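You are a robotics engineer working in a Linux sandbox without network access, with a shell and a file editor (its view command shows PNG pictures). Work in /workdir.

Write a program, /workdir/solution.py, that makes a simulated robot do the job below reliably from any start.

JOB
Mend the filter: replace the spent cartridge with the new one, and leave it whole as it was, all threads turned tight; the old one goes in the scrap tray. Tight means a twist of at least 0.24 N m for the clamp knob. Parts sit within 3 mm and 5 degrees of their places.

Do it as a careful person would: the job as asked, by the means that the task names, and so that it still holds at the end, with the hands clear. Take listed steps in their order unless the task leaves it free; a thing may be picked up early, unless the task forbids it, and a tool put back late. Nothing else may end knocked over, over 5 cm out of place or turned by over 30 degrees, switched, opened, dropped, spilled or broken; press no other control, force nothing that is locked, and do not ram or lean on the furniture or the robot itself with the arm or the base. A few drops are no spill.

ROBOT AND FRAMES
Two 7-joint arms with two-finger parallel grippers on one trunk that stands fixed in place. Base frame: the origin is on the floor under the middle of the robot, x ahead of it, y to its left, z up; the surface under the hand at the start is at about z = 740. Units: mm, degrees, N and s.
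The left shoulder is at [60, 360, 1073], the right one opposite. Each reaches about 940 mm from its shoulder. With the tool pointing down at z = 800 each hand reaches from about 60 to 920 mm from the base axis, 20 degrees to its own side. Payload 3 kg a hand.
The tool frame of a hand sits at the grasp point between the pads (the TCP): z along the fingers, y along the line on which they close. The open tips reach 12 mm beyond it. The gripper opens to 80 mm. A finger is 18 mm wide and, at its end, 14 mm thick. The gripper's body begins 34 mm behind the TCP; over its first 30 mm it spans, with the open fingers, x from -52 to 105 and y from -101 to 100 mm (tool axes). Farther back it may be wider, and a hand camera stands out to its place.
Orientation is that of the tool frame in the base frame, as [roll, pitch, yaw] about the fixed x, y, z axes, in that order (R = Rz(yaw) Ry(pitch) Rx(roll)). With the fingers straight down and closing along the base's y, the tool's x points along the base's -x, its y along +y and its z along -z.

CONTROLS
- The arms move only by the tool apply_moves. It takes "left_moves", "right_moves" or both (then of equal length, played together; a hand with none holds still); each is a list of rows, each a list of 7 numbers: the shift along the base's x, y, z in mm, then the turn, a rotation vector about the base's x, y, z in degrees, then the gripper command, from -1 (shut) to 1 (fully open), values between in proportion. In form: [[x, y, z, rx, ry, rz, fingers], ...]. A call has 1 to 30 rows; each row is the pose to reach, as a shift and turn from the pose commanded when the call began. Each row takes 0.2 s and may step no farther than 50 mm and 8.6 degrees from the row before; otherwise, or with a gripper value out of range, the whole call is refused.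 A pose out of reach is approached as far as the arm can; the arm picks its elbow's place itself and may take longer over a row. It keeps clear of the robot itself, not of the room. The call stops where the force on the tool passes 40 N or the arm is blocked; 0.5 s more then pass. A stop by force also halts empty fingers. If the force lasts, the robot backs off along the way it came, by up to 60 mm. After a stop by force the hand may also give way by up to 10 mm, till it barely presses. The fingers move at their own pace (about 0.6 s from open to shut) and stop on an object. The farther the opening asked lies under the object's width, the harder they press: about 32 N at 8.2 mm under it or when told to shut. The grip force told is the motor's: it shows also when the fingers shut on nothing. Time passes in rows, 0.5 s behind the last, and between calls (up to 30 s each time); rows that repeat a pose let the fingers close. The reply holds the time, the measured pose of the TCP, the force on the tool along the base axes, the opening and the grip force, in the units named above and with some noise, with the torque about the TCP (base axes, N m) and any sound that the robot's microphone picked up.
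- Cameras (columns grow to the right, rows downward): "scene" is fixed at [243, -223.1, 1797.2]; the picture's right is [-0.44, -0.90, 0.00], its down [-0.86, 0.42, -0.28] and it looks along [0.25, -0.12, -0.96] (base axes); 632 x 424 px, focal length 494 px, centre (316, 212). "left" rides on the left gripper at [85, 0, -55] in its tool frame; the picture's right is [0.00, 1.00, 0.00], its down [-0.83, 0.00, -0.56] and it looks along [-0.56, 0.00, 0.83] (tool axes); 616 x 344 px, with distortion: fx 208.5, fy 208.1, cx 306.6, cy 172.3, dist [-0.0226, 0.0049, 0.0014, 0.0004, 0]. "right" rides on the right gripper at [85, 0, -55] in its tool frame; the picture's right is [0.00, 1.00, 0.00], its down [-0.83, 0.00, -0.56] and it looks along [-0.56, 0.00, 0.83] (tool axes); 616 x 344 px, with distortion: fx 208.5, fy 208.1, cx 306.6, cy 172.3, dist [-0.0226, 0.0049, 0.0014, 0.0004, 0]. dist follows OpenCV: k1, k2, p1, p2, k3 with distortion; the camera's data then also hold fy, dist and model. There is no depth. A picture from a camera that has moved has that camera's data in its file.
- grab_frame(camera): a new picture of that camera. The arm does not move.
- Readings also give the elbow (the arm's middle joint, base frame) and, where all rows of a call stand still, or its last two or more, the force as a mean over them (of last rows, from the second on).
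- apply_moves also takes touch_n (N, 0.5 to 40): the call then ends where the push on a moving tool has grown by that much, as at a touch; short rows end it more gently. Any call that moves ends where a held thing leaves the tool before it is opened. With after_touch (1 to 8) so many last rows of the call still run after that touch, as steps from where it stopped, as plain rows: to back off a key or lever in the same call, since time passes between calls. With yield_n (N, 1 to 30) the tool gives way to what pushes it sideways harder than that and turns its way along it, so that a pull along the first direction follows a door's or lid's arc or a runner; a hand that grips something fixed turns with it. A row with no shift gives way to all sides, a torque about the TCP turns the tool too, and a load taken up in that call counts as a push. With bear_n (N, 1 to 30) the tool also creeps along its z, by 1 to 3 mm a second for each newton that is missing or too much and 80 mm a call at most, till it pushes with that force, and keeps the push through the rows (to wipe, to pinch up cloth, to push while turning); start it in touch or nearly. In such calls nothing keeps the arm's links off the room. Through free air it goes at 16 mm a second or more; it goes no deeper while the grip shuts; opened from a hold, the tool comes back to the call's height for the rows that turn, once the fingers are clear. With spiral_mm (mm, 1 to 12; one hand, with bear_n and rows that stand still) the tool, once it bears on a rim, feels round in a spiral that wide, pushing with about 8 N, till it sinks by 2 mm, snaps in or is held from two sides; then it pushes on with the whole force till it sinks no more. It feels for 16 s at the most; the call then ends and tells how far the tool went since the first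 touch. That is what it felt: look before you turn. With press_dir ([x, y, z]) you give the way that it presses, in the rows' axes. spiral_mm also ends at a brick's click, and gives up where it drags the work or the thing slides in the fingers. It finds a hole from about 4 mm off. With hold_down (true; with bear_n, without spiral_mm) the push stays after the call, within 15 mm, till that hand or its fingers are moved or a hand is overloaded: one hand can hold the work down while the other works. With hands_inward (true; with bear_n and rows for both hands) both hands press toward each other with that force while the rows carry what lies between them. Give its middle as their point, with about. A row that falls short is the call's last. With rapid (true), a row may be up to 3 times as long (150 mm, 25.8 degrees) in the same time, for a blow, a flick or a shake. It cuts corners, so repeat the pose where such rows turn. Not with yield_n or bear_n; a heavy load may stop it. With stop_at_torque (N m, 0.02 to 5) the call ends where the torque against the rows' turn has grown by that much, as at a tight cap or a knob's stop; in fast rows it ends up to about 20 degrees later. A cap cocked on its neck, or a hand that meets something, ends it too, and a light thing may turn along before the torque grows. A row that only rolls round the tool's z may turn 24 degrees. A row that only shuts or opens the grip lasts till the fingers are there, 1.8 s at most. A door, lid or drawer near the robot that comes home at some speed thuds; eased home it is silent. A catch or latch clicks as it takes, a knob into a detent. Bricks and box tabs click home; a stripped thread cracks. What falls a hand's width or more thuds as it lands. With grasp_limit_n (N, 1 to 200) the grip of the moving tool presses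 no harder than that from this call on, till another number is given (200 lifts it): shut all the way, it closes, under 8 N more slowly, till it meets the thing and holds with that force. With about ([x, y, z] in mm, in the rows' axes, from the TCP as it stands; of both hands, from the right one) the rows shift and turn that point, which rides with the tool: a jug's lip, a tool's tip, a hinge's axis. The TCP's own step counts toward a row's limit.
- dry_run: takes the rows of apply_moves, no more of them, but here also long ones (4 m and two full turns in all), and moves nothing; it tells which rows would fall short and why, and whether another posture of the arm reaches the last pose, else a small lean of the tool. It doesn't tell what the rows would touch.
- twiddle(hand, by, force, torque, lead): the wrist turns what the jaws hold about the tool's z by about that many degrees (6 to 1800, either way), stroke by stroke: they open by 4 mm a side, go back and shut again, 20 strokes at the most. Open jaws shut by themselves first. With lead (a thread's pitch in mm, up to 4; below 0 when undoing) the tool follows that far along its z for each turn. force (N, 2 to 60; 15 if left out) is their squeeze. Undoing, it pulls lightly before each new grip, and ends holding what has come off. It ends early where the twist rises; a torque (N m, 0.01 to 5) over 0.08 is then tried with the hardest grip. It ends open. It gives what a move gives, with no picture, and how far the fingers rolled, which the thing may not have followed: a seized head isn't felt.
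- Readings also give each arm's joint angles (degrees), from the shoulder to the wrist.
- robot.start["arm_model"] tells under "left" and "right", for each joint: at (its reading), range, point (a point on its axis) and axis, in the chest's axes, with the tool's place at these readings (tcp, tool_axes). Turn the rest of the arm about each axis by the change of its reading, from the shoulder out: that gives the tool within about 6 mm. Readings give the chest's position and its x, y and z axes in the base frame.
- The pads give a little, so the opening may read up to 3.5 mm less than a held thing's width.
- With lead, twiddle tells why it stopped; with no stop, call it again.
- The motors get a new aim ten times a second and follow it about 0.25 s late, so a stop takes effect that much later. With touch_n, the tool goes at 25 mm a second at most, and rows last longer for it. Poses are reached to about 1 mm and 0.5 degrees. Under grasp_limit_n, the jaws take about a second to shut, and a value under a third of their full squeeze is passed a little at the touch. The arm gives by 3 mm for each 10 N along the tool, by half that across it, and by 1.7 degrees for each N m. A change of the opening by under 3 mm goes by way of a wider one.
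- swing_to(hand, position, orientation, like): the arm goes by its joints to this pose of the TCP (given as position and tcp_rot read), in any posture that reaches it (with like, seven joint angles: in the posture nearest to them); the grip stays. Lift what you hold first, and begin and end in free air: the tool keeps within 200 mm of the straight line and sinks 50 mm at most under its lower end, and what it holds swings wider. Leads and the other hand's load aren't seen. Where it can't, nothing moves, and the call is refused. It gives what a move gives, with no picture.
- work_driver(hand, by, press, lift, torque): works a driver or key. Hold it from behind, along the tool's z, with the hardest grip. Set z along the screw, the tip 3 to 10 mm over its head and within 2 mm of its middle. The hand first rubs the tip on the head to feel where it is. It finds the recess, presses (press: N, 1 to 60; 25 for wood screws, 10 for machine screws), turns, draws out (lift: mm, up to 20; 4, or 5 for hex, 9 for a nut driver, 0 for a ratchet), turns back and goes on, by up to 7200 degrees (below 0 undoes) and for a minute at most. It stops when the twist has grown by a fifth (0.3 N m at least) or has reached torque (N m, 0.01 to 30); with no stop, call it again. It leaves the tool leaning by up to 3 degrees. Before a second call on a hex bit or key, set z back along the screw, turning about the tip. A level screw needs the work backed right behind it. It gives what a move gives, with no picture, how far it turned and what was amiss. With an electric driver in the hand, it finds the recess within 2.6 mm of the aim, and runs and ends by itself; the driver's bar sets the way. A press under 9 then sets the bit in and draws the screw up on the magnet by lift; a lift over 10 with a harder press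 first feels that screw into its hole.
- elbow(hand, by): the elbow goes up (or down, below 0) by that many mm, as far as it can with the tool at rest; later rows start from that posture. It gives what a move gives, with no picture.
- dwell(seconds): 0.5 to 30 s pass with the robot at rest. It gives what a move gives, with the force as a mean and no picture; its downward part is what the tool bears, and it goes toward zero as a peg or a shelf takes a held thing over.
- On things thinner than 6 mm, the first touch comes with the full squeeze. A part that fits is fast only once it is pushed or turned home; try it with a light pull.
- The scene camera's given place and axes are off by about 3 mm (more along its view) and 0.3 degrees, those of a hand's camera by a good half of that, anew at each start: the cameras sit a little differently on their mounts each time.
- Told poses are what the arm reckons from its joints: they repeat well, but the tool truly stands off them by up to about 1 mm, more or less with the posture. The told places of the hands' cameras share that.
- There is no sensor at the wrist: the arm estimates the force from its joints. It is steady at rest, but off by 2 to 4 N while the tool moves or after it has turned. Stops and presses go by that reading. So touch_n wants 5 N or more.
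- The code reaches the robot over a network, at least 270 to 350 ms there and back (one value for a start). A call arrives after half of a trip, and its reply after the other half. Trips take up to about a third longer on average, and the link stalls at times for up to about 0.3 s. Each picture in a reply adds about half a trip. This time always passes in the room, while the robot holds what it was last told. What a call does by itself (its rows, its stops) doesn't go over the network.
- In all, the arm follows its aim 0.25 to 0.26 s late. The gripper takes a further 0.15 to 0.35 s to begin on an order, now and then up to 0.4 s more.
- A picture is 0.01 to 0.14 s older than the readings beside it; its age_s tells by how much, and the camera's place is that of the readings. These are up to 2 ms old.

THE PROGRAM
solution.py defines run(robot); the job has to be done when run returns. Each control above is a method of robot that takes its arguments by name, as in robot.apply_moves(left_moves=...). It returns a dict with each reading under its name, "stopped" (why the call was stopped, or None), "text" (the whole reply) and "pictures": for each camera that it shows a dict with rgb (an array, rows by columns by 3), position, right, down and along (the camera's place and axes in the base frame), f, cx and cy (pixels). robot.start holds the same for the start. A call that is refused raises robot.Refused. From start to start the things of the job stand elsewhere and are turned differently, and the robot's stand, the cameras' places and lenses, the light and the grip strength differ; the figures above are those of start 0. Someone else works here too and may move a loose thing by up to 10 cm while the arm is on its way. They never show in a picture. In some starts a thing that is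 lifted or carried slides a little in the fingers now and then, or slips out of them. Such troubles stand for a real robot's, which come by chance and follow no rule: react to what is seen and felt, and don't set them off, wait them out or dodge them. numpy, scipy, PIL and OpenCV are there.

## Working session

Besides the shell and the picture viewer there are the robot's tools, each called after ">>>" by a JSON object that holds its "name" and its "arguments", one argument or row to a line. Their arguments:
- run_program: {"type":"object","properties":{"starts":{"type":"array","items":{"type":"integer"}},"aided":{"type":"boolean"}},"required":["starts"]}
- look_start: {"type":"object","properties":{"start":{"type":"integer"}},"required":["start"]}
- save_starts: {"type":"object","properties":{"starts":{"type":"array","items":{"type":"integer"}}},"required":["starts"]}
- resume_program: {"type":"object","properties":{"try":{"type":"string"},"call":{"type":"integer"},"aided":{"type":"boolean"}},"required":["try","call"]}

Start 0 reads:
time: 0.0
left_position: [476.0, -92.7, 1120.9]
left_tcp_rot: [180.0, 0.0, -180.0]
left_force: [0.0, 0.0, 0.0]
left_wrist_torque: [0.0, 0.0, 0.0]
left_finger_gap: 80.0
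left_gripper_force: 0.1
left_joint angles: [40.1, 10.2, 7.9, 98.1, -1.5, 71.8, 48.4]
left_elbow: [157.1, 264.0, 1369.8]
right_position: [320.4, -410.9, 1138.8]
right_tcp_rot: [-180.0, 0.0, -179.9]
right_force: [0.0, 0.0, 0.0]
right_wrist_torque: [0.0, 0.0, 0.0]
right_finger_gap: 80.0
right_gripper_force: 0.1
right_joint angles: [-5.9, -55.9, -3.7, 153.9, -3.2, 81.9, -7.7]
right_elbow: [-155.1, -343.1, 1317.8]
chest position: [-0.0, -0.1, 1073.0]
chest axes: [[1.0, 0.0004, 0.0], [-0.0004, 1.0, 0.0], [0.0, 0.0, 1.0]]
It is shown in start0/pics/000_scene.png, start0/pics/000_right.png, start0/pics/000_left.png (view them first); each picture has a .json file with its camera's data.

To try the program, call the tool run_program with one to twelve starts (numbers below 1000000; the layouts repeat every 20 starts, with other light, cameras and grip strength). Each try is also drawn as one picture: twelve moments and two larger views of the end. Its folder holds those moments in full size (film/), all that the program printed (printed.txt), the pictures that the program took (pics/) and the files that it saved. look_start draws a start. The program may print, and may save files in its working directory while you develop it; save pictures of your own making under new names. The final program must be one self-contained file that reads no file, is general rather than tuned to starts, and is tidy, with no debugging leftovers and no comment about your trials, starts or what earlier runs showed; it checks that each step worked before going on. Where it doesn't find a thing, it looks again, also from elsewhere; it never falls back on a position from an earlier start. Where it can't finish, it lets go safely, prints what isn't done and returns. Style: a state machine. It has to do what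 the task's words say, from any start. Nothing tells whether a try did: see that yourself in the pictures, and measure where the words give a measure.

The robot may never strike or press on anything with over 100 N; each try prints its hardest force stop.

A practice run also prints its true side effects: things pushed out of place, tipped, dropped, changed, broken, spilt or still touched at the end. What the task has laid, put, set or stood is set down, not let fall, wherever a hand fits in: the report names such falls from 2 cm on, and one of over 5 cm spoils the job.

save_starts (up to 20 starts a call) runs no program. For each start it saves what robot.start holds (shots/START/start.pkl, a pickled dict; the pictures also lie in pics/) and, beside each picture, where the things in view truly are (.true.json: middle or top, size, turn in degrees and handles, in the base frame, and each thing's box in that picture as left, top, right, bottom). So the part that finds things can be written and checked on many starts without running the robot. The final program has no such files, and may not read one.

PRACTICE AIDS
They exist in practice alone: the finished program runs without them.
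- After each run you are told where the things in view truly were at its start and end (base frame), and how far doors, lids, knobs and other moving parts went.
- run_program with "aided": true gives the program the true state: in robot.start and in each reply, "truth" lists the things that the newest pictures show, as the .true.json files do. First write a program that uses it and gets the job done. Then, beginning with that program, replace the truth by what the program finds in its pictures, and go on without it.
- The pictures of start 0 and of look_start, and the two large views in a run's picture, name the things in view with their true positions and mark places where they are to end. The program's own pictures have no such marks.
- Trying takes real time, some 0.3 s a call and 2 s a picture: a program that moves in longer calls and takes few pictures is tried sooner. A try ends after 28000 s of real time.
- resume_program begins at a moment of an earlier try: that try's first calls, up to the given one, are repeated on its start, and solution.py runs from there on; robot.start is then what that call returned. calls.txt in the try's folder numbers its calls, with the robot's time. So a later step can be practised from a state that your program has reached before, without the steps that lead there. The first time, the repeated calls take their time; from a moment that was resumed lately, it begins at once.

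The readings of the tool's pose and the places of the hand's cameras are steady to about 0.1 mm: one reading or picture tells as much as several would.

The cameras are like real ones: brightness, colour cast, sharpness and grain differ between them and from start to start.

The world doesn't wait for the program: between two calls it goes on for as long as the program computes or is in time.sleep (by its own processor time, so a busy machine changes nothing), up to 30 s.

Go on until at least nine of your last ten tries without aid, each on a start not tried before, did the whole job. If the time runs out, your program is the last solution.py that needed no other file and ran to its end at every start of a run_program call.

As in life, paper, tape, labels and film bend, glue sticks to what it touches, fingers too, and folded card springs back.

```bash
cd /workdir; ls -laR . | head -50; cat start0/pics/*.json; nproc; free -g
```

```text
.:
total 16
drwxr-xr-x  4 agent agent 4096 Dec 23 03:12 .
drwxr-xr-x 22 root  root  4096 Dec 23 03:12 ..
drwxr-xr-x  2 agent agent 4096 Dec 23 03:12 pics
drwxr-xr-x  3 agent agent 4096 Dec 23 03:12 start0

./pics:
total 8
drwxr-xr-x 2 agent agent 4096 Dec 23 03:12 .
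drwxr-xr-x 4 agent agent 4096 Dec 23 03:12 ..

./start0:
total 12
drwxr-xr-x 3 agent agent 4096 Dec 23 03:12 .
drwxr-xr-x 4 agent agent 4096 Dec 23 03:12 ..
drwxr-xr-x 2 agent agent 4096 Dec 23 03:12 pics

./start0/pics:
total 1080
drwxr-xr-x 2 agent agent   4096 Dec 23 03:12 .
drwxr-xr-x 3 agent agent   4096 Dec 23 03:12 ..
-rw-r--r-- 1 agent agent    272 Jan  1  1970 000_left.json
-rw-r--r-- 1 agent agent 340843 Jan  1  1970 000_left.png
-rw-r--r-- 1 agent agent    272 Jan  1  1970 000_right.json
-rw-r--r-- 1 agent agent 320894 Jan  1  1970 000_right.png
-rw-r--r-- 1 agent agent    198 Jan  1  1970 000_scene.json
-rw-r--r-- 1 agent agent 414278 Jan  1  1970 000_scene.png
{"position": [390.6, -92.4, 1176.4], "right": [-0.0009, 1.0, -0.0003], "down": [0.8269, 0.0008, 0.5623], "along": [0.5623, 0.0003, -0.8269], "f": 208.5, "cx": 306.6, "cy": 172.3, "fy": 208.1, "dist": [-0.0226, 0.0049, 0.0014, 0.0004, 0], "model": "radial", "age_s": 0.101}{"position": [235.8, -410.9, 1194.2], "right": [-0.002, 1.0, -0.0011], "down": [0.8269, 0.0022, 0.5622], "along": [0.5622, 0.0002, -0.8269], "f": 208.5, "cx": 306.6, "cy": 172.3, "fy": 208.1, "dist": [-0.0226, 0.0049, 0.0014, 0.0004, 0], "model": "radial", "age_s": 0.086}{"position": [243.0, -223.1, 1797.2], "right": [-0.4385, -0.8987, 0.0], "down": [-0.8635, 0.4213, -0.2773], "along": [0.2492, -0.1216, -0.9608], "f": 494.4, "cx": 316.0, "cy": 212.0, "age_s": 0.076}2
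               total        used        free      shared  buff/cache   available
Mem:               3           0           3           0           0           3
Swap:              0           0           0
```

View /workdir/start0/pics/000_scene.png

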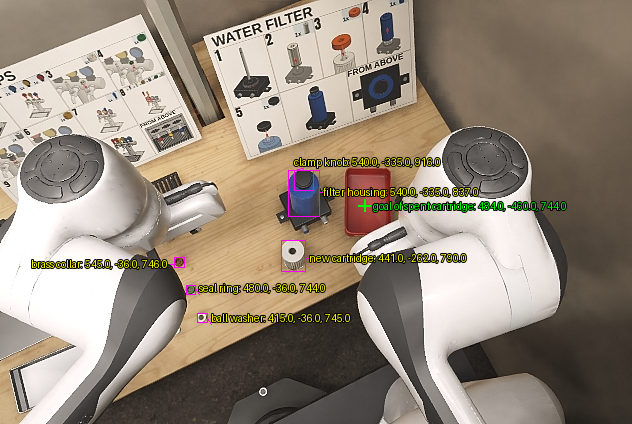

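View /workdir/start0/pics/000_right.png

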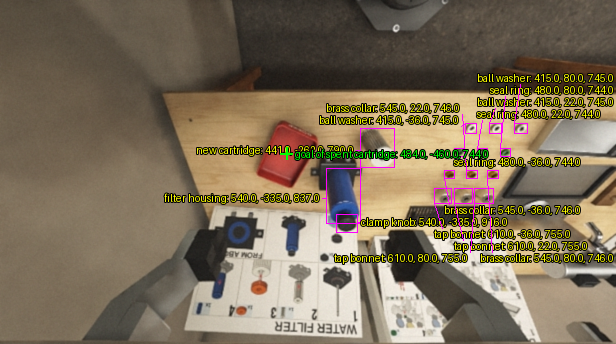

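View /workdir/start0/pics/000_left.png

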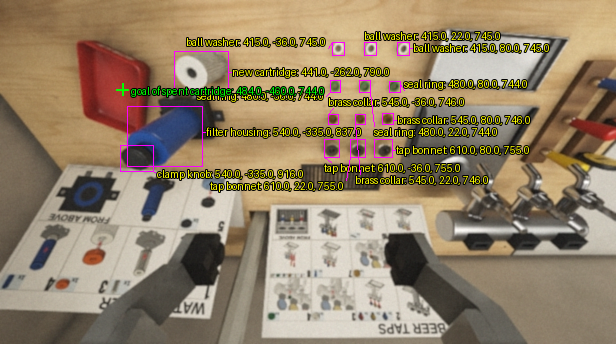

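>>> {"name": "save_starts", "arguments": {
  "starts": [0,1,2,3,4,5,6,7,8,9,10,11,12,13,14,15,16,17,18,19]
}}

```text
shots/0: start.pkl, pics/000_scene.true.json, pics/000_right.true.json, pics/000_left.true.json
shots/1: start.pkl, pics/000_scene.true.json, pics/000_right.true.json, pics/000_left.true.json
shots/2: start.pkl, pics/000_scene.true.json, pics/000_right.true.json, pics/000_left.true.json
shots/3: start.pkl, pics/000_scene.true.json, pics/000_right.true.json, pics/000_left.true.json
shots/4: start.pkl, pics/000_scene.true.json, pics/000_right.true.json, pics/000_left.true.json
shots/5: start.pkl, pics/000_scene.true.json, pics/000_right.true.json, pics/000_left.true.json
shots/6: start.pkl, pics/000_scene.true.json, pics/000_right.true.json, pics/000_left.true.json
shots/7: start.pkl, pics/000_scene.true.json, pics/000_right.true.json, pics/000_left.true.json
shots/8: start.pkl, pics/000_scene.true.json, pics/000_right.true.json, pics/000_left.true.json
shots/9: start.pkl, pics/000_scene.true.json, pics/000_right.true.json, pics/000_left.true.json
shots/10: start.pkl, pics/000_scene.true.json, pics/000_right.true.json, pics/000_left.true.json
shots/11: start.pkl, pics/000_scene.true.json, pics/000_right.true.json, pics/000_left.true.json
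shots/12: start.pkl, pics/000_scene.true.json, pics/000_right.true.json, pics/000_left.true.json
shots/13: start.pkl, pics/000_scene.true.json, pics/000_right.true.json, pics/000_left.true.json
shots/14: start.pkl, pics/000_scene.true.json, pics/000_right.true.json, pics/000_left.true.json
shots/15: start.pkl, pics/000_scene.true.json, pics/000_right.true.json, pics/000_left.true.json
shots/16: start.pkl, pics/000_scene.true.json, pics/000_right.true.json, pics/000_left.true.json
shots/17: start.pkl, pics/000_scene.true.json, pics/000_right.true.json, pics/000_left.true.json
shots/18: start.pkl, pics/000_scene.true.json, pics/000_right.true.json, pics/000_left.true.json
shots/19: start.pkl, pics/000_scene.true.json, pics/000_right.true.json, pics/000_left.true.json
```

```bash
cd /workdir; ls -la shots/0 shots/0/pics; cat shots/0/pics/000_scene.true.json; echo; python3 -c "
import pickle
d=pickle.load(open('shots/0/start.pkl','rb'))
for k,v in d.items():
    if k!='pictures': print(k, v)
print({k:{kk:(vv if kk!='rgb' else vv.shape) for kk,vv in v.items()} for k,v in d['pictures'].items()})
"; python3 -V; python3 -c "import cv2,scipy,numpy; print(cv2.__version__, scipy.__version__, numpy.__version__)"; pip list 2>/dev/null
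```

```text
shots/0:
total 2044
drwxr-xr-x  3 agent agent    4096 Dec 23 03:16 .
drwxr-xr-x 22 agent agent    4096 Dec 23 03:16 ..
drwxr-xr-x  2 agent agent    4096 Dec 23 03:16 pics
-rw-r--r--  1 agent agent 2080181 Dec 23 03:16 start.pkl

shots/0/pics:
total 1052
drwxr-xr-x 2 agent agent   4096 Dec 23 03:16 .
drwxr-xr-x 3 agent agent   4096 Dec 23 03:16 ..
-rw-r--r-- 1 agent agent    272 Jan  1  1970 000_left.json
-rw-r--r-- 1 agent agent 326798 Jan  1  1970 000_left.png
-rw-r--r-- 1 agent agent   2633 Jan  1  1970 000_left.true.json
-rw-r--r-- 1 agent agent    272 Jan  1  1970 000_right.json
-rw-r--r-- 1 agent agent 309329 Jan  1  1970 000_right.png
-rw-r--r-- 1 agent agent   2647 Jan  1  1970 000_right.true.json
-rw-r--r-- 1 agent agent    198 Jan  1  1970 000_scene.json
-rw-r--r-- 1 agent agent 402067 Jan  1  1970 000_scene.png
-rw-r--r-- 1 agent agent   2386 Jan  1  1970 000_scene.true.json
{"time_s": 0.0, "things": [{"name": "new cartridge", "centre": [441.0, -262.0, 790.0], "size": [46.0, 46.0, 100.0], "yaw": 59.0, "tilt": 0, "foot_top_z": [740.0, 840.0], "box": [281, 240, 305, 271]}, {"name": "filter housing", "centre": [540.0, -335.0, 837.0], "size": [60.0, 58.0, 135.0], "yaw": -90.0, "tilt": 0, "foot_top_z": [770.0, 905.0], "box": [288, 170, 319, 216]}, {"name": "clamp knob", "centre": [540.0, -335.0, 916.0], "size": [36.0, 34.0, 22.0], "yaw": -90.0, "tilt": 0, "foot_top_z": [905.0, 927.0], "box": [294, 170, 313, 190]}, {"name": "scrap tray", "top": [484.0, -460.0, 744.0], "size": [92.0, 142.0], "yaw": 63.0}, {"name": "seal ring", "centre": [480.0, -36.0, 744.0], "size": [19.0, 18.0, 8.0], "yaw": 90.0, "tilt": 0, "foot_top_z": [740.0, 748.0], "box": [186, 285, 195, 294]}, {"name": "ball washer", "centre": [415.0, -36.0, 745.0], "size": [19.0, 18.0, 10.0], "yaw":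 90.0, "tilt": 0, "foot_top_z": [740.0, 750.0], "box": [197, 313, 207, 322]}, {"name": "brass collar", "centre": [545.0, -36.0, 746.0], "size": [19.0, 18.0, 12.0], "yaw": 90.0, "tilt": 0, "foot_top_z": [740.0, 752.0], "box": [174, 257, 184, 267]}, {"name": "tap bonnet", "centre": [610.0, -36.0, 755.0], "size": [30.0, 30.0, 30.0], "yaw": 90.0, "tilt": 0, "foot_top_z": [740.0, 769.0]}, {"name": "seal ring", "centre": [480.0, 22.0, 744.0], "size": [19.0, 18.0, 8.0], "yaw": 90.0, "tilt": 0, "foot_top_z": [740.0, 748.0]}, {"name": "ball washer", "centre": [415.0, 22.0, 745.0], "size": [19.0, 18.0, 10.0], "yaw": 90.0, "tilt": 0, "foot_top_z": [740.0, 750.0]}, {"name": "brass collar", "centre": [545.0, 22.0, 746.0], "size": [19.0, 18.0, 12.0], "yaw": 90.0, "tilt": 0, "foot_top_z": [740.0, 752.0]}, {"name": "tap bonnet", "centre": [610.0, 22.0, 755.0], "size": [30.0, 30.0, 30.0], "yaw": 90.0, "tilt": 0, "foot_top_z": [740.0, 769.0]}, {"name": "seal ring", "centre": [480.0, 80.0, 744.0], "size": [19.0, 18.0, 8.0], "yaw": 90.0, "tilt": 0, "foot_top_z": [740.0, 748.0]}, {"name": "ball washer", "centre": [415.0, 80.0, 745.0], "size": [19.0, 18.0, 10.0], "yaw": 90.0, "tilt": 0, "foot_top_z": [740.0, 750.0]}, {"name": "brass collar", "centre": [545.0, 80.0, 746.0], "size": [19.0, 18.0, 12.0], "yaw": 90.0, "tilt": 0, "foot_top_z": [740.0, 752.0]}, {"name": "tap bonnet", "centre": [610.0, 80.0, 755.0], "size": [30.0, 30.0, 30.0], "yaw": 90.0, "tilt": 0, "foot_top_z": [740.0, 769.0]}]}
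stopped None
text time: 0.0
left_position: [476.0, -92.7, 1120.9]
left_tcp_rot: [180.0, 0.0, -180.0]
left_force: [0.0, 0.0, 0.0]
left_wrist_torque: [0.0, 0.0, 0.0]
left_finger_gap: 80.0
left_gripper_force: 0.1
left_joint angles: [40.1, 10.2, 7.9, 98.1, -1.5, 71.8, 48.4]
left_elbow: [157.1, 264.0, 1369.8]
right_position: [320.4, -410.9, 1138.8]
right_tcp_rot: [-180.0, 0.0, -179.9]
right_force: [0.0, 0.0, 0.0]
right_wrist_torque: [0.0, 0.0, 0.0]
right_finger_gap: 80.0
right_gripper_force: 0.1
right_joint angles: [-5.9, -55.9, -3.7, 153.9, -3.2, 81.9, -7.7]
right_elbow: [-155.1, -343.1, 1317.8]
chest position: [-0.0, -0.1, 1073.0]
chest axes: [[1.0, 0.0004, 0.0], [-0.0004, 1.0, 0.0], [0.0, 0.0, 1.0]]
time 0.0
left_position [476.0, -92.7, 1120.9]
left_tcp_rot [180.0, 0.0, -180.0]
left_force [0.0, 0.0, 0.0]
left_wrist_torque [0.0, 0.0, 0.0]
left_finger_gap 80.0
left_gripper_force 0.1
left_joint angles [40.1, 10.2, 7.9, 98.1, -1.5, 71.8, 48.4]
left_elbow [157.1, 264.0, 1369.8]
right_position [320.4, -410.9, 1138.8]
right_tcp_rot [-180.0, 0.0, -179.9]
right_force [0.0, 0.0, 0.0]
right_wrist_torque [0.0, 0.0, 0.0]
right_finger_gap 80.0
right_gripper_force 0.1
right_joint angles [-5.9, -55.9, -3.7, 153.9, -3.2, 81.9, -7.7]
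right_elbow [-155.1, -343.1, 1317.8]
chest position [-0.0, -0.1, 1073.0]
chest axes [[1.0, 0.0004, 0.0], [-0.0004, 1.0, 0.0], [0.0, 0.0, 1.0]]
arm_model {'left': {'at': [40.13, 10.18, 7.92, 98.14, -1.46, 71.81, 48.39], 'range': [[-164.0, 164.0], [-99.0, 99.0], [-164.0, 164.0], [6.0, 174.0], [-164.0, 164.0], [-33.0, 179.0], [-209.0, 119.0]], 'point': [[60.0, 360.0, 0.0], [60.0, 360.0, 0.0], [102.7, 324.0, 311.0], [156.9, 263.5, 296.6], [417.8, -27.1, 254.9], [417.8, -27.1, 254.9], [476.2, -92.8, 147.8]], 'axis': [[0.0, 0.0, -1.0], [0.6445, 0.7646, 0.0], [-0.1351, 0.1139, -0.9843], [0.742, 0.6699, -0.0243], [-0.6308, 0.7101, 0.3127], [0.7476, 0.6642, -0.0001], [0.0004, -0.0003, 1.0]], 'slides': [False, False, False, False, False, False, False], 'tcp': [476.2, -92.8, 47.8], 'tool_axes': [[-1.0, -0.0002, 0.0004], [-0.0002, 1.0, 0.0003], [-0.0004, 0.0003, -1.0]]}, 'right': {'at': [-5.93, -55.86, -3.74, 153.89, -3.17, 81.93, -7.66], 'range': [[-164.0, 164.0], [-99.0, 99.0], [-164.0, 164.0], [6.0, 174.0], [-164.0, 164.0], [-33.0, 179.0], [-209.0, 119.0]], 'point': [[60.0, -360.0, 0.0], [60.0, -360.0, 0.0], [-200.1, -333.0, 177.4], [-154.7, -343.1, 245.5], [233.0, -399.3, 273.1], [233.0, -399.3, 273.1], [320.2, -411.0, 166.0]], 'axis': [[0.0, 0.0, 1.0], [0.1032, 0.9947, 0.0], [-0.8232, 0.0854, 0.5612], [0.1394, 0.9888, 0.054], [0.9814, -0.1307, -0.1406], [0.1319, 0.9913, -0.0008], [-0.0003, -0.0008, -1.0]], 'slides': [False, False, False, False, False, False, False], 'tcp': [320.2, -411.1, 66.0], 'tool_axes': [[-1.0, -0.0013, 0.0003], [-0.0013, 1.0, -0.0008], [-0.0003, -0.0008, -1.0]]}}
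{'scene': {'position': array([ 243. , -223.1, 1797.2]), 'right': array([-0.4385, -0.8987,  0.    ]), 'down': array([-0.8635,  0.4213, -0.2773]), 'along': array([ 0.2492, -0.1216, -0.9608]), 'f': 494.4, 'cx': 316.0, 'cy': 212.0, 'age_s': 0.076, 'rgb': (424, 632, 3)}, 'right': {'position': array([ 235.8, -410.9, 1194.2]), 'right': array([-0.002 ,  1.    , -0.0011]), 'down': array([0.8269, 0.0022, 0.5622]), 'along': array([ 5.622e-01,  2.000e-04, -8.269e-01]), 'f': 208.5, 'cx': 306.6, 'cy': 172.3, 'fy': 208.1, 'dist': array([-0.0226,  0.0049,  0.0014,  0.0004,  0.    ]), 'model': 'radial', 'age_s': 0.086, 'rgb': (344, 616, 3)}, 'left': {'position': array([ 390.6,  -92.4, 1176.4]), 'right': array([-9.e-04,  1.e+00, -3.e-04]), 'down': array([8.269e-01, 8.000e-04, 5.623e-01]), 'along': array([ 5.623e-01,  3.000e-04, -8.269e-01]), 'f': 208.5, 'cx': 306.6, 'cy': 172.3, 'fy': 208.1, 'dist': array([-0.0226,  0.0049,  0.0014,  0.0004,  0.    ]), 'model': 'radial', 'age_s': 0.101, 'rgb': (344, 616, 3)}}
Python 3.13.15
4.12.0 1.16.1 2.3.5
```

```bash
cd /workdir; python3 -c "
import pickle,json
for s in range(20):
    d=pickle.load(open(f'shots/{s}/start.pkl','rb'))
    T={}
    for c in ['scene','left','right']:
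        for t in json.load(open(f'shots/{s}/pics/000_{c}.true.json'))['things']:
            T.setdefault(t['name'],t)
    print(s,'L',d['left_position'],d['left_tcp_rot'],'R',d['right_position'],d['right_tcp_rot'],'cam',d['pictures']['scene']['position'], d['pictures']['scene']['f'], d['chest position'])
    for n in ['new cartridge','filter housing','clamp knob','scrap tray']:
        t=T.get(n)
        print('    ',n,t and (t.get('centre') or t.get('top')),t and t['size'],t and t['yaw'], t and t.get('foot_top_z'))
    print('    others',sorted(set(T)-{'new cartridge','filter housing','clamp knob','scrap tray'}))
"
mkdir -p work; python3 -c "
from PIL import Image
for k in range(2):
    W=Image.new('RGB',(632*3,424*3))
    for i in range(9):
        W.paste(Image.open(f'shots/{k*9+i}/pics/000_scene.png'),((i%3)*632,(i//3)*424))
    W.save(f'work/m{k}.png')
im=Image.open('shots/0/pics/000_scene.png').crop((195,0,425,170)).resize((1380,1020),Image.LANCZOS); im.save('work/sheet.png')
"
```

```text
0 L [476.0, -92.7, 1120.9] [180.0, 0.0, -180.0] R [320.4, -410.9, 1138.8] [-180.0, 0.0, -179.9] cam [ 243.  -223.1 1797.2] 494.4 [-0.0, -0.1, 1073.0]
     new cartridge [441.0, -262.0, 790.0] [46.0, 46.0, 100.0] 59.0 [740.0, 840.0]
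     filter housing [540.0, -335.0, 837.0] [60.0, 58.0, 135.0] -90.0 [770.0, 905.0]
     clamp knob [540.0, -335.0, 916.0] [36.0, 34.0, 22.0] -90.0 [905.0, 927.0]
     scrap tray [484.0, -460.0, 744.0] [92.0, 142.0] 63.0 None
    others ['ball washer', 'brass collar', 'seal ring', 'tap bonnet']
1 L [618.0, 125.6, 1117.2] [-180.0, 0.0, 180.0] R [494.1, -326.6, 1190.4] [180.0, 0.0, -180.0] cam [ 115.   -66.1 1769. ] 582.5 [-0.1, -0.0, 1072.9]
     new cartridge [461.0, -20.0, 790.0] [46.0, 46.0, 100.0] -26.0 [740.0, 840.0]
     filter housing [540.0, -135.0, 837.0] [60.0, 58.0, 135.0] -90.0 [770.0, 905.0]
     clamp knob [540.0, -135.0, 916.0] [36.0, 34.0, 22.0] -90.0 [905.0, 927.0]
     scrap tray [440.0, -306.0, 744.0] [92.0, 142.0] 92.0 None
    others ['ball washer', 'beer tap leaflet', 'brass collar', 'drip grille', 'seal ring', 'tap bonnet']
2 L [553.6, 96.8, 1127.9] [-180.0, 0.0, 180.0] R [544.7, -365.2, 1133.3] [180.0, 0.0, -180.0] cam [ 222.4  -68.4 1772.9] 582.5 [-0.0, -0.0, 1073.0]
     new cartridge [652.0, -98.0, 790.0] [46.0, 46.0, 100.0] -76.0 [740.0, 840.0]
     filter housing [540.0, -135.0, 837.0] [60.0, 58.0, 135.0] -90.0 [770.0, 905.0]
     clamp knob [540.0, -135.0, 916.0] [36.0, 34.0, 22.0] -90.0 [905.0, 927.0]
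     scrap tray [566.0, -287.0, 744.0] [92.0, 142.0] 97.0 None
    others ['ball washer', 'brass collar', 'drip grille', 'seal ring', 'tap bonnet', 'water filter leaflet']
3 L [334.5, 25.6, 1179.2] [-180.0, 0.0, 180.0] R [444.0, -417.1, 1189.4] [-180.0, 0.0, -180.0] cam [  -2.9 -264.9 2093.2] 582.5 [0.1, 0.0, 1073.0]
     new cartridge [319.0, -29.0, 790.0] [46.0, 46.0, 100.0] -95.0 [740.0, 840.0]
     filter housing [440.0, -135.0, 837.0] [60.0, 58.0, 135.0] -90.0 [770.0, 905.0]
     clamp knob [440.0, -135.0, 916.0] [36.0, 34.0, 22.0] -90.0 [905.0, 927.0]
     scrap tray [405.0, -283.0, 744.0] [92.0, 142.0] 64.0 None
    others []
4 L [485.0, -4.2, 1181.9] [-180.0, 0.0, 180.0] R [501.2, -388.2, 1118.0] [180.0, 0.0, -179.9] cam [ 153.  -121.5 1767.7] 582.5 [-0.1, -0.0, 1072.9]
     new cartridge [443.0, 18.0, 790.0] [46.0, 46.0, 100.0] -104.0 [740.0, 840.0]
     filter housing [490.0, -185.0, 837.0] [60.0, 58.0, 135.0] -90.0 [770.0, 905.0]
     clamp knob [490.0, -185.0, 916.0] [36.0, 34.0, 22.0] -90.0 [905.0, 927.0]
     scrap tray [404.0, -323.0, 744.0] [92.0, 142.0] 100.0 None
    others ['tap bonnet', 'water filter leaflet']
5 L [334.7, -26.1, 1180.4] [180.0, 0.0, -180.0] R [431.2, -396.5, 1112.9] [-179.9, 0.1, -179.8] cam [ 173.9  -43.2 1758.7] 426.2 [-0.0, -0.0, 1073.0]
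     new cartridge [386.0, -52.0, 790.0] [46.0, 46.0, 100.0] 21.0 [740.0, 840.0]
     filter housing [540.0, -235.0, 837.0] [60.0, 58.0, 135.0] -90.0 [770.0, 905.0]
     clamp knob [540.0, -235.0, 916.0] [36.0, 34.0, 22.0] -90.0 [905.0, 927.0]
     scrap tray [495.0, -396.0, 744.0] [92.0, 142.0] 121.0 None
    others ['water filter leaflet']
6 L [549.4, 37.0, 1164.1] [179.9, -0.1, -180.0] R [466.7, -413.0, 1166.3] [180.0, -0.1, -179.9] cam [ 369.8 -237.4 1817.3] 582.5 [-0.0, 0.0, 1073.2]
     new cartridge [557.0, -36.0, 790.0] [46.0, 46.0, 100.0] -136.0 [740.0, 840.0]
     filter housing [590.0, -185.0, 837.0] [60.0, 58.0, 135.0] -90.0 [770.0, 905.0]
     clamp knob [590.0, -185.0, 916.0] [36.0, 34.0, 22.0] -90.0 [905.0, 927.0]
     scrap tray [564.0, -371.0, 744.0] [92.0, 142.0] 65.0 None
    others ['ball washer', 'brass collar', 'seal ring', 'tap bonnet']
7 L [664.0, 122.4, 1116.9] [180.0, 0.0, -180.0] R [446.2, -308.4, 1102.3] [-180.0, 0.0, 180.0] cam [  53.4  887.  1379.8] 582.5 [-0.0, -0.1, 1073.0]
     new cartridge [549.0, -16.0, 790.0] [46.0, 46.0, 100.0] 49.0 [740.0, 840.0]
     filter housing [540.0, -135.0, 837.0] [60.0, 58.0, 135.0] -90.0 [770.0, 905.0]
     clamp knob [540.0, -135.0, 916.0] [36.0, 34.0, 22.0] -90.0 [905.0, 927.0]
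     scrap tray [488.0, -291.0, 744.0] [92.0, 142.0] 111.0 None
    others ['beer tap leaflet', 'brass collar', 'drip grille', 'seal ring', 'tap bonnet', 'water filter leaflet']
8 L [334.2, 39.7, 1148.2] [180.0, 0.1, -179.8] R [440.2, -351.5, 1210.1] [180.0, 0.0, -180.0] cam [ 199.9  -51.4 1739.1] 582.5 [0.1, 0.1, 1073.0]
     new cartridge [580.0, 46.0, 790.0] [46.0, 46.0, 100.0] 145.0 [740.0, 840.0]
     filter housing [540.0, -135.0, 837.0] [60.0, 58.0, 135.0] -90.0 [770.0, 905.0]
     clamp knob [540.0, -135.0, 916.0] [36.0, 34.0, 22.0] -90.0 [905.0, 927.0]
     scrap tray [483.0, -313.0, 744.0] [92.0, 142.0] 101.0 None
    others ['ball washer', 'seal ring']
9 L [485.2, -13.1, 1185.4] [-180.0, 0.0, -179.9] R [318.4, -448.8, 1120.9] [-180.0, -0.1, 180.0] cam [-132.8  291.2 1222.9] 582.5 [0.1, 0.1, 1072.9]
     new cartridge [495.0, -268.0, 790.0] [46.0, 46.0, 100.0] -75.0 [740.0, 840.0]
     filter housing [540.0, -385.0, 837.0] [60.0, 58.0, 135.0] -90.0 [770.0, 905.0]
     clamp knob [540.0, -385.0, 916.0] [36.0, 34.0, 22.0] -90.0 [905.0, 927.0]
     scrap tray [477.0, -543.0, 744.0] [92.0, 142.0] 85.0 None
    others ['ball washer', 'brass collar', 'seal ring', 'tap bonnet']
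10 L [635.7, 13.4, 1116.8] [-180.0, 0.1, -179.9] R [378.5, -360.6, 1156.8] [-180.0, 0.0, 180.0] cam [ 288.2  -17.7 1743.2] 582.5 [-0.1, 0.1, 1073.3]
     new cartridge [676.0, -84.0, 790.0] [46.0, 46.0, 100.0] -67.0 [740.0, 840.0]
     filter housing [590.0, -185.0, 837.0] [60.0, 58.0, 135.0] -90.0 [770.0, 905.0]
     clamp knob [590.0, -185.0, 916.0] [36.0, 34.0, 22.0] -90.0 [905.0, 927.0]
     scrap tray [587.0, -398.0, 744.0] [92.0, 142.0] 96.0 None
    others ['ball washer', 'brass collar', 'drip grille', 'seal ring', 'tap bonnet']
11 L [333.8, 37.9, 1139.4] [-180.0, 0.0, -180.0] R [442.9, -416.8, 1125.8] [180.0, 0.0, 179.9] cam [ 261.8  -58.2 1757.6] 582.5 [-0.0, 0.2, 1073.0]
     new cartridge [612.0, -85.0, 790.0] [46.0, 46.0, 100.0] -118.0 [740.0, 840.0]
     filter housing [640.0, -235.0, 837.0] [60.0, 58.0, 135.0] -90.0 [770.0, 905.0]
     clamp knob [640.0, -235.0, 916.0] [36.0, 34.0, 22.0] -90.0 [905.0, 927.0]
     scrap tray [569.0, -392.0, 744.0] [92.0, 142.0] 125.0 None
    others ['ball washer']
12 L [332.2, 48.3, 1168.6] [180.0, 0.0, -179.9] R [482.0, -400.3, 1140.9] [-180.0, 0.0, 180.0] cam [ 239.6  -19.3 1771.4] 504.2 [0.0, 0.0, 1073.2]
     new cartridge [507.0, 3.0, 790.0] [46.0, 46.0, 100.0] -139.0 [740.0, 840.0]
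     filter housing [540.0, -135.0, 837.0] [60.0, 58.0, 135.0] -90.0 [770.0, 905.0]
     clamp knob [540.0, -135.0, 916.0] [36.0, 34.0, 22.0] -90.0 [905.0, 927.0]
     scrap tray [486.0, -328.0, 744.0] [92.0, 142.0] 57.0 None
    others ['ball washer']
13 L [549.5, 110.3, 1139.8] [180.0, 0.1, 180.0] R [488.5, -411.3, 1186.5] [180.0, 0.2, 179.9] cam [ 205.5  -17.8 1768.9] 582.5 [-0.1, 0.1, 1073.1]
     new cartridge [584.0, 24.0, 790.0] [46.0, 46.0, 100.0] -28.0 [740.0, 840.0]
     filter housing [540.0, -135.0, 837.0] [60.0, 58.0, 135.0] -90.0 [770.0, 905.0]
     clamp knob [540.0, -135.0, 916.0] [36.0, 34.0, 22.0] -90.0 [905.0, 927.0]
     scrap tray [506.0, -308.0, 744.0] [92.0, 142.0] 92.0 None
    others ['ball washer', 'brass collar', 'drip grille', 'seal ring', 'tap bonnet']
14 L [332.6, -47.7, 1119.4] [180.0, 0.0, 180.0] R [388.2, -408.5, 1191.9] [-180.0, 0.0, -180.0] cam [ 306.1 -383.8 1841.5] 582.5 [-0.0, 0.1, 1072.9]
     new cartridge [513.0, -121.0, 790.0] [46.0, 46.0, 100.0] -13.0 [740.0, 840.0]
     filter housing [590.0, -335.0, 837.0] [60.0, 58.0, 135.0] -90.0 [770.0, 905.0]
     clamp knob [590.0, -335.0, 916.0] [36.0, 34.0, 22.0] -90.0 [905.0, 927.0]
     scrap tray [608.0, -535.0, 744.0] [92.0, 142.0] 66.0 None
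    others ['ball washer', 'seal ring']
15 L [484.4, -31.1, 1191.2] [-180.0, 0.0, -179.9] R [283.2, -437.3, 1128.6] [-179.8, 0.0, 180.0] cam [ -20.3  673.1 1415.3] 582.5 [0.1, 0.1, 1073.0]
     new cartridge [530.0, -187.0, 790.0] [46.0, 46.0, 100.0] 169.0 [740.0, 840.0]
     filter housing [590.0, -385.0, 837.0] [60.0, 58.0, 135.0] -90.0 [770.0, 905.0]
     clamp knob [590.0, -385.0, 916.0] [36.0, 34.0, 22.0] -90.0 [905.0, 927.0]
     scrap tray [561.0, -584.0, 744.0] [92.0, 142.0] 56.0 None
    others ['ball washer', 'seal ring']
16 L [484.8, -16.5, 1132.4] [180.0, 0.0, 180.0] R [366.5, -381.1, 1207.5] [-180.0, -0.1, -179.9] cam [ 111.2  -19.9 1745.8] 582.5 [0.0, -0.1, 1073.0]
     new cartridge [428.0, -46.0, 790.0] [46.0, 46.0, 100.0] -91.0 [740.0, 840.0]
     filter housing [490.0, -185.0, 837.0] [60.0, 58.0, 135.0] -90.0 [770.0, 905.0]
     clamp knob [490.0, -185.0, 916.0] [36.0, 34.0, 22.0] -90.0 [905.0, 927.0]
     scrap tray [371.0, -177.0, 744.0] [92.0, 142.0] -4.0 None
    others ['ball washer', 'brass collar', 'seal ring', 'tap bonnet']
17 L [567.9, 52.6, 1184.4] [180.0, 0.0, -179.9] R [414.9, -357.7, 1177.4] [-180.0, 0.0, -180.0] cam [ 164.3  -38.4 1811.1] 478.5 [0.0, -0.1, 1073.1]
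     new cartridge [363.0, -29.0, 790.0] [46.0, 46.0, 100.0] -54.0 [740.0, 840.0]
     filter housing [440.0, -135.0, 837.0] [60.0, 58.0, 135.0] -90.0 [770.0, 905.0]
     clamp knob [440.0, -135.0, 916.0] [36.0, 34.0, 22.0] -90.0 [905.0, 927.0]
     scrap tray [355.0, -325.0, 744.0] [92.0, 142.0] 62.0 None
    others ['tap bonnet']
18 L [543.5, -16.7, 1204.9] [180.0, 0.1, -179.9] R [385.8, -507.7, 1196.0] [180.0, 0.0, -180.0] cam [ 285.1 -340.9 1816.3] 582.5 [0.0, 0.2, 1073.2]
     new cartridge [659.0, -150.0, 790.0] [46.0, 46.0, 100.0] 50.0 [740.0, 840.0]
     filter housing [590.0, -285.0, 837.0] [60.0, 58.0, 135.0] -90.0 [770.0, 905.0]
     clamp knob [590.0, -285.0, 916.0] [36.0, 34.0, 22.0] -90.0 [905.0, 927.0]
     scrap tray [530.0, -440.0, 744.0] [92.0, 142.0] 90.0 None
    others []
19 L [333.8, -34.2, 1179.4] [-180.0, 0.0, -180.0] R [354.0, -425.7, 1147.8] [-180.0, 0.0, 179.9] cam [ 252.9  -76.9 1759.4] 478.0 [0.2, -0.2, 1073.2]
     new cartridge [520.0, -115.0, 790.0] [46.0, 46.0, 100.0] -132.0 [740.0, 840.0]
     filter housing [540.0, -335.0, 837.0] [60.0, 58.0, 135.0] -90.0 [770.0, 905.0]
     clamp knob [540.0, -335.0, 916.0] [36.0, 34.0, 22.0] -90.0 [905.0, 927.0]
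     scrap tray [505.0, -543.0, 744.0] [92.0, 142.0] 80.0 None
    others ['ball washer']
```

View /workdir/work/m0.png

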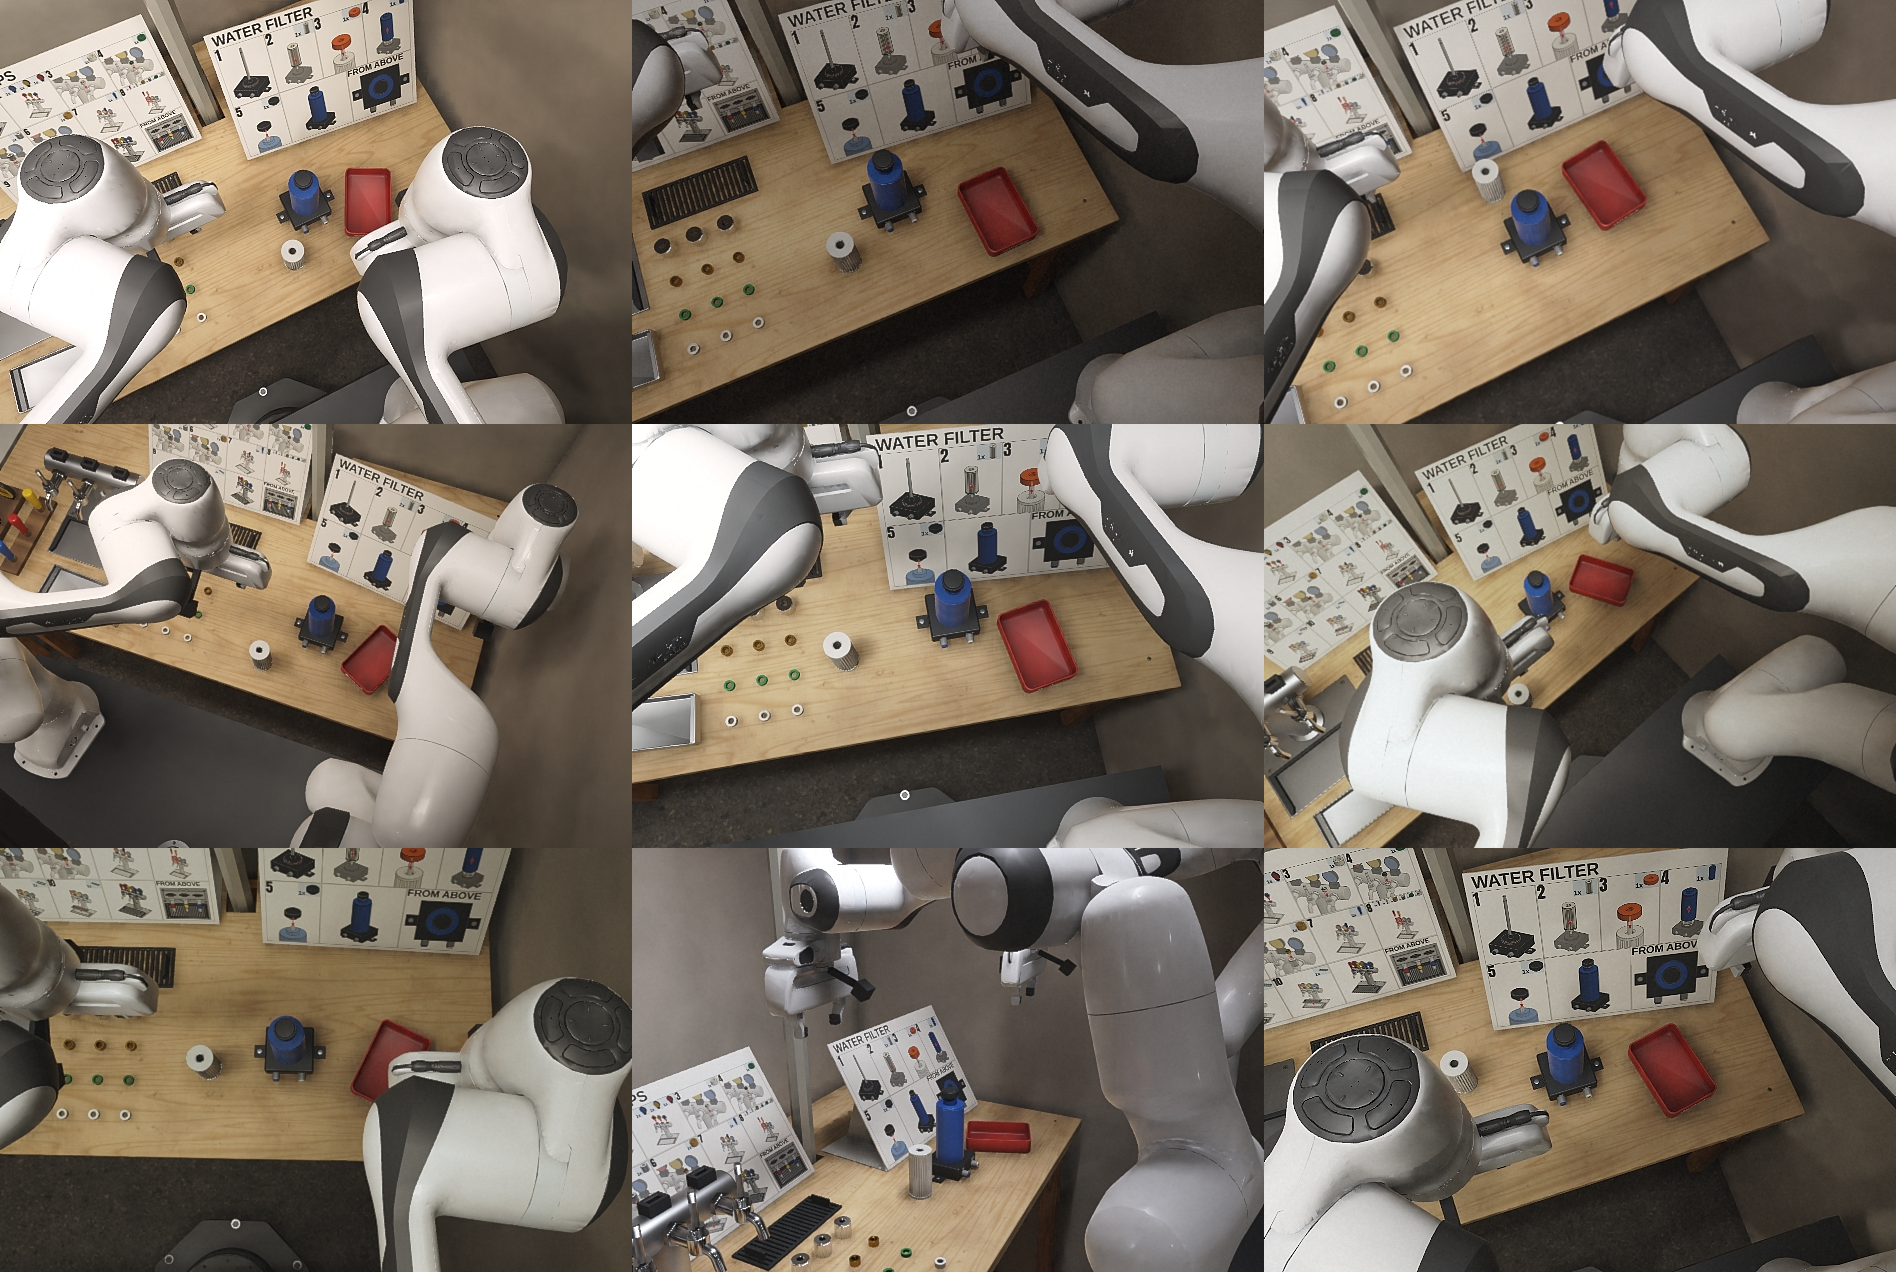

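View /workdir/work/sheet.png

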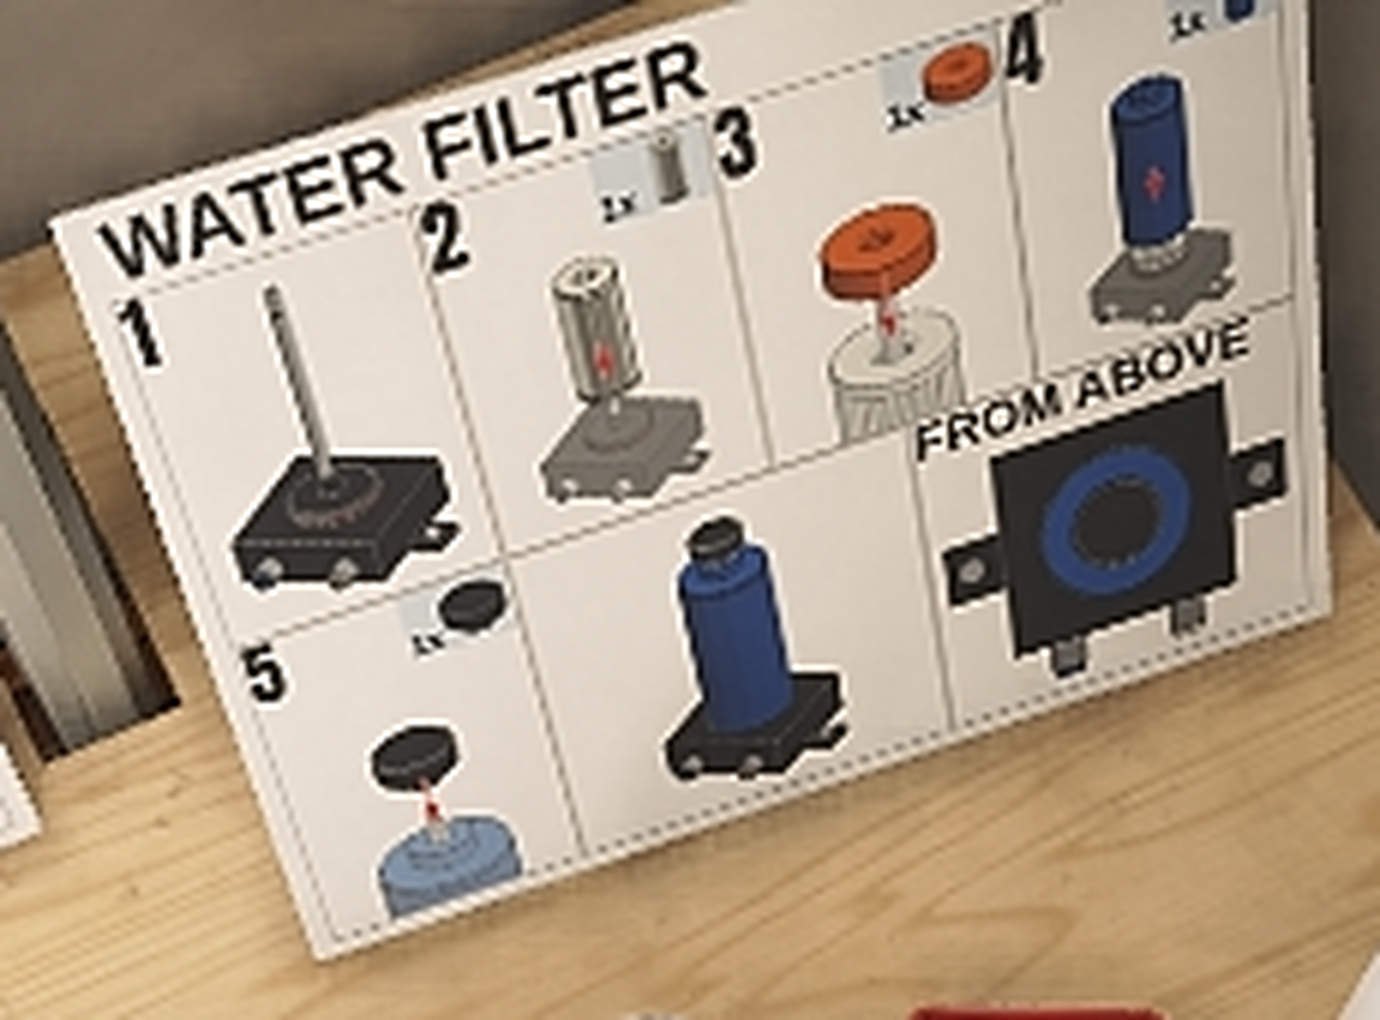

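```bash
cd /workdir; cat > work/lib0.py <<'EOF'
import numpy as np, cv2, pickle, json
from scipy.spatial.transform import Rotation as Rot

def rpy(a): return Rot.from_euler('xyz', a, degrees=True).as_matrix()
def rv(v): return Rot.from_rotvec(np.asarray(v, float), degrees=True).as_matrix()
DOWN = np.diag([-1., 1., -1.])
def tool(yaw=0., lean=0.):
    """lean>0: fingers point away from the robot; yaw about z"""
    return rv([0, 0, yaw]) @ rv([0, -lean, 0]) @ DOWN

class Arm:
    def __init__(s, robot, side):
        s.r, s.side = robot, side
        s.last = robot.start
        s.g = 1.0 if robot.start[side+'_gripper_force'] < 3 else -1.0
        if s.g > 0: s.g = robot.start[side+'_finger_gap']/40-1
        s.g = min(1.0, s.g)
    @property
    def p(s): return np.array(s.last[s.side + '_position'], float)
    @property
    def R(s): return rpy(s.last[s.side + '_tcp_rot'])
    @property
    def gap(s): return s.last[s.side + '_finger_gap']
    @property
    def F(s): return np.array(s.last[s.side + '_force'])
    def show(s, tag=''):
        l = s.last; k = s.side
        extra = [x for x in l['text'].split('\n') if not x.startswith(('left_', 'right_', 'chest', 'time'))]
        print(tag, 't', l['time'], 'p', l[k+'_position'], 'r', l[k+'_tcp_rot'], 'F', l[k+'_force'], 'T', l[k+'_wrist_torque'], 'gap', l[k+'_finger_gap'], l[k+'_gripper_force'], 'q', l[k+'_joint angles'], 'stop', l['stopped'], extra, list(l.get('pictures', {})))
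    def rows(s, rows, **kw):
        s.last = s.r.apply_moves(**{s.side + '_moves': [[float(x) for x in r] for r in rows]}, **kw)
        return s.last
    def go(s, p=None, R=None, g=None, step=40., turn=8., hold=0, **kw):
        if g is not None: s.g = g
        p = s.p if p is None else np.asarray(p, float)
        R = s.R if R is None else R
        while True:
            d = p - s.p
            w = Rot.from_matrix(R @ s.R.T).as_rotvec(degrees=True)
            n = int(max(1, np.ceil(np.linalg.norm(d) / step), np.ceil(np.linalg.norm(w) / turn)))
            m = min(n, 30 - hold)
            rows = [list(d * (i + 1) / n) + list(w * (i + 1) / n) + [s.g] for i in range(m)]
            rows += [rows[-1]] * hold
            s.rows(rows, **kw)
            if m == n or s.last['stopped']: return s.last
    def rel(s, d, w=(0,0,0), step=40., turn=8., hold=0, g=None, **kw):
        if g is not None: s.g = g
        d = np.asarray(d, float); w = np.asarray(w, float)
        n = int(max(1, np.ceil(np.linalg.norm(d) / step), np.ceil(np.linalg.norm(w) / turn)))
        rows = [list(d * (i + 1) / n) + list(w * (i + 1) / n) + [s.g] for i in range(n)]
        rows += [rows[-1]] * hold
        return s.rows(rows, **kw)
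    def grip(s, g, n=1, **kw):
        s.g = g
        return s.rows([[0] * 6 + [g]] * n, **kw)
    def call(s, name, **kw):
        s.last = getattr(s.r, name)(**kw); return s.last

def truth(rep, name):
    for t in rep.get('truth', []):
        if t['name'] == name: return t
def ptruth(rep):
    for t in rep.get('truth', []):
        if t['name'] not in ('seal ring', 'ball washer', 'brass collar', 'tap bonnet'): print('   ', t)
EOF
cat > work/e1.py <<'EOF'
def run(robot):
    print([a for a in dir(robot) if not a.startswith('_')])
    ptruth(robot.start)
    a = Arm(robot, 'right'); l = Arm(robot, 'left')
    k = np.array(truth(robot.start, 'clamp knob')['centre'])
    l.go([400, 300, 1150]); l.show('left away')
    a.go([k[0], k[1], 1050], tool()); a.show('above')
    f = robot.grab_frame(camera='right'); print(f.keys(), f['text']); ptruth(f)
    a.go([k[0], k[1], 960], tool()); a.show('above')
    f = robot.grab_frame(camera='right')
    a.go([k[0], k[1], 921], tool(), g=0.4); a.show('at')
    f = robot.grab_frame(camera='right')
    a.grip(-1, 2); a.show('grip')
    for i in range(4):
        a.call('twiddle', hand='right', by=-720, force=30, torque=0.6, lead=-1.5); a.show('tw')
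        print({k:v for k,v in a.last.items() if not k.startswith(('left','right','chest','text'))})
        f = robot.grab_frame(camera='right'); print(truth(f, 'clamp knob'))
        if a.last['right_gripper_force'] > 3: break
    f = robot.grab_frame(camera='scene')
EOF
cat work/lib0.py work/e1.py > solution.py
```

```text
(no output)
```

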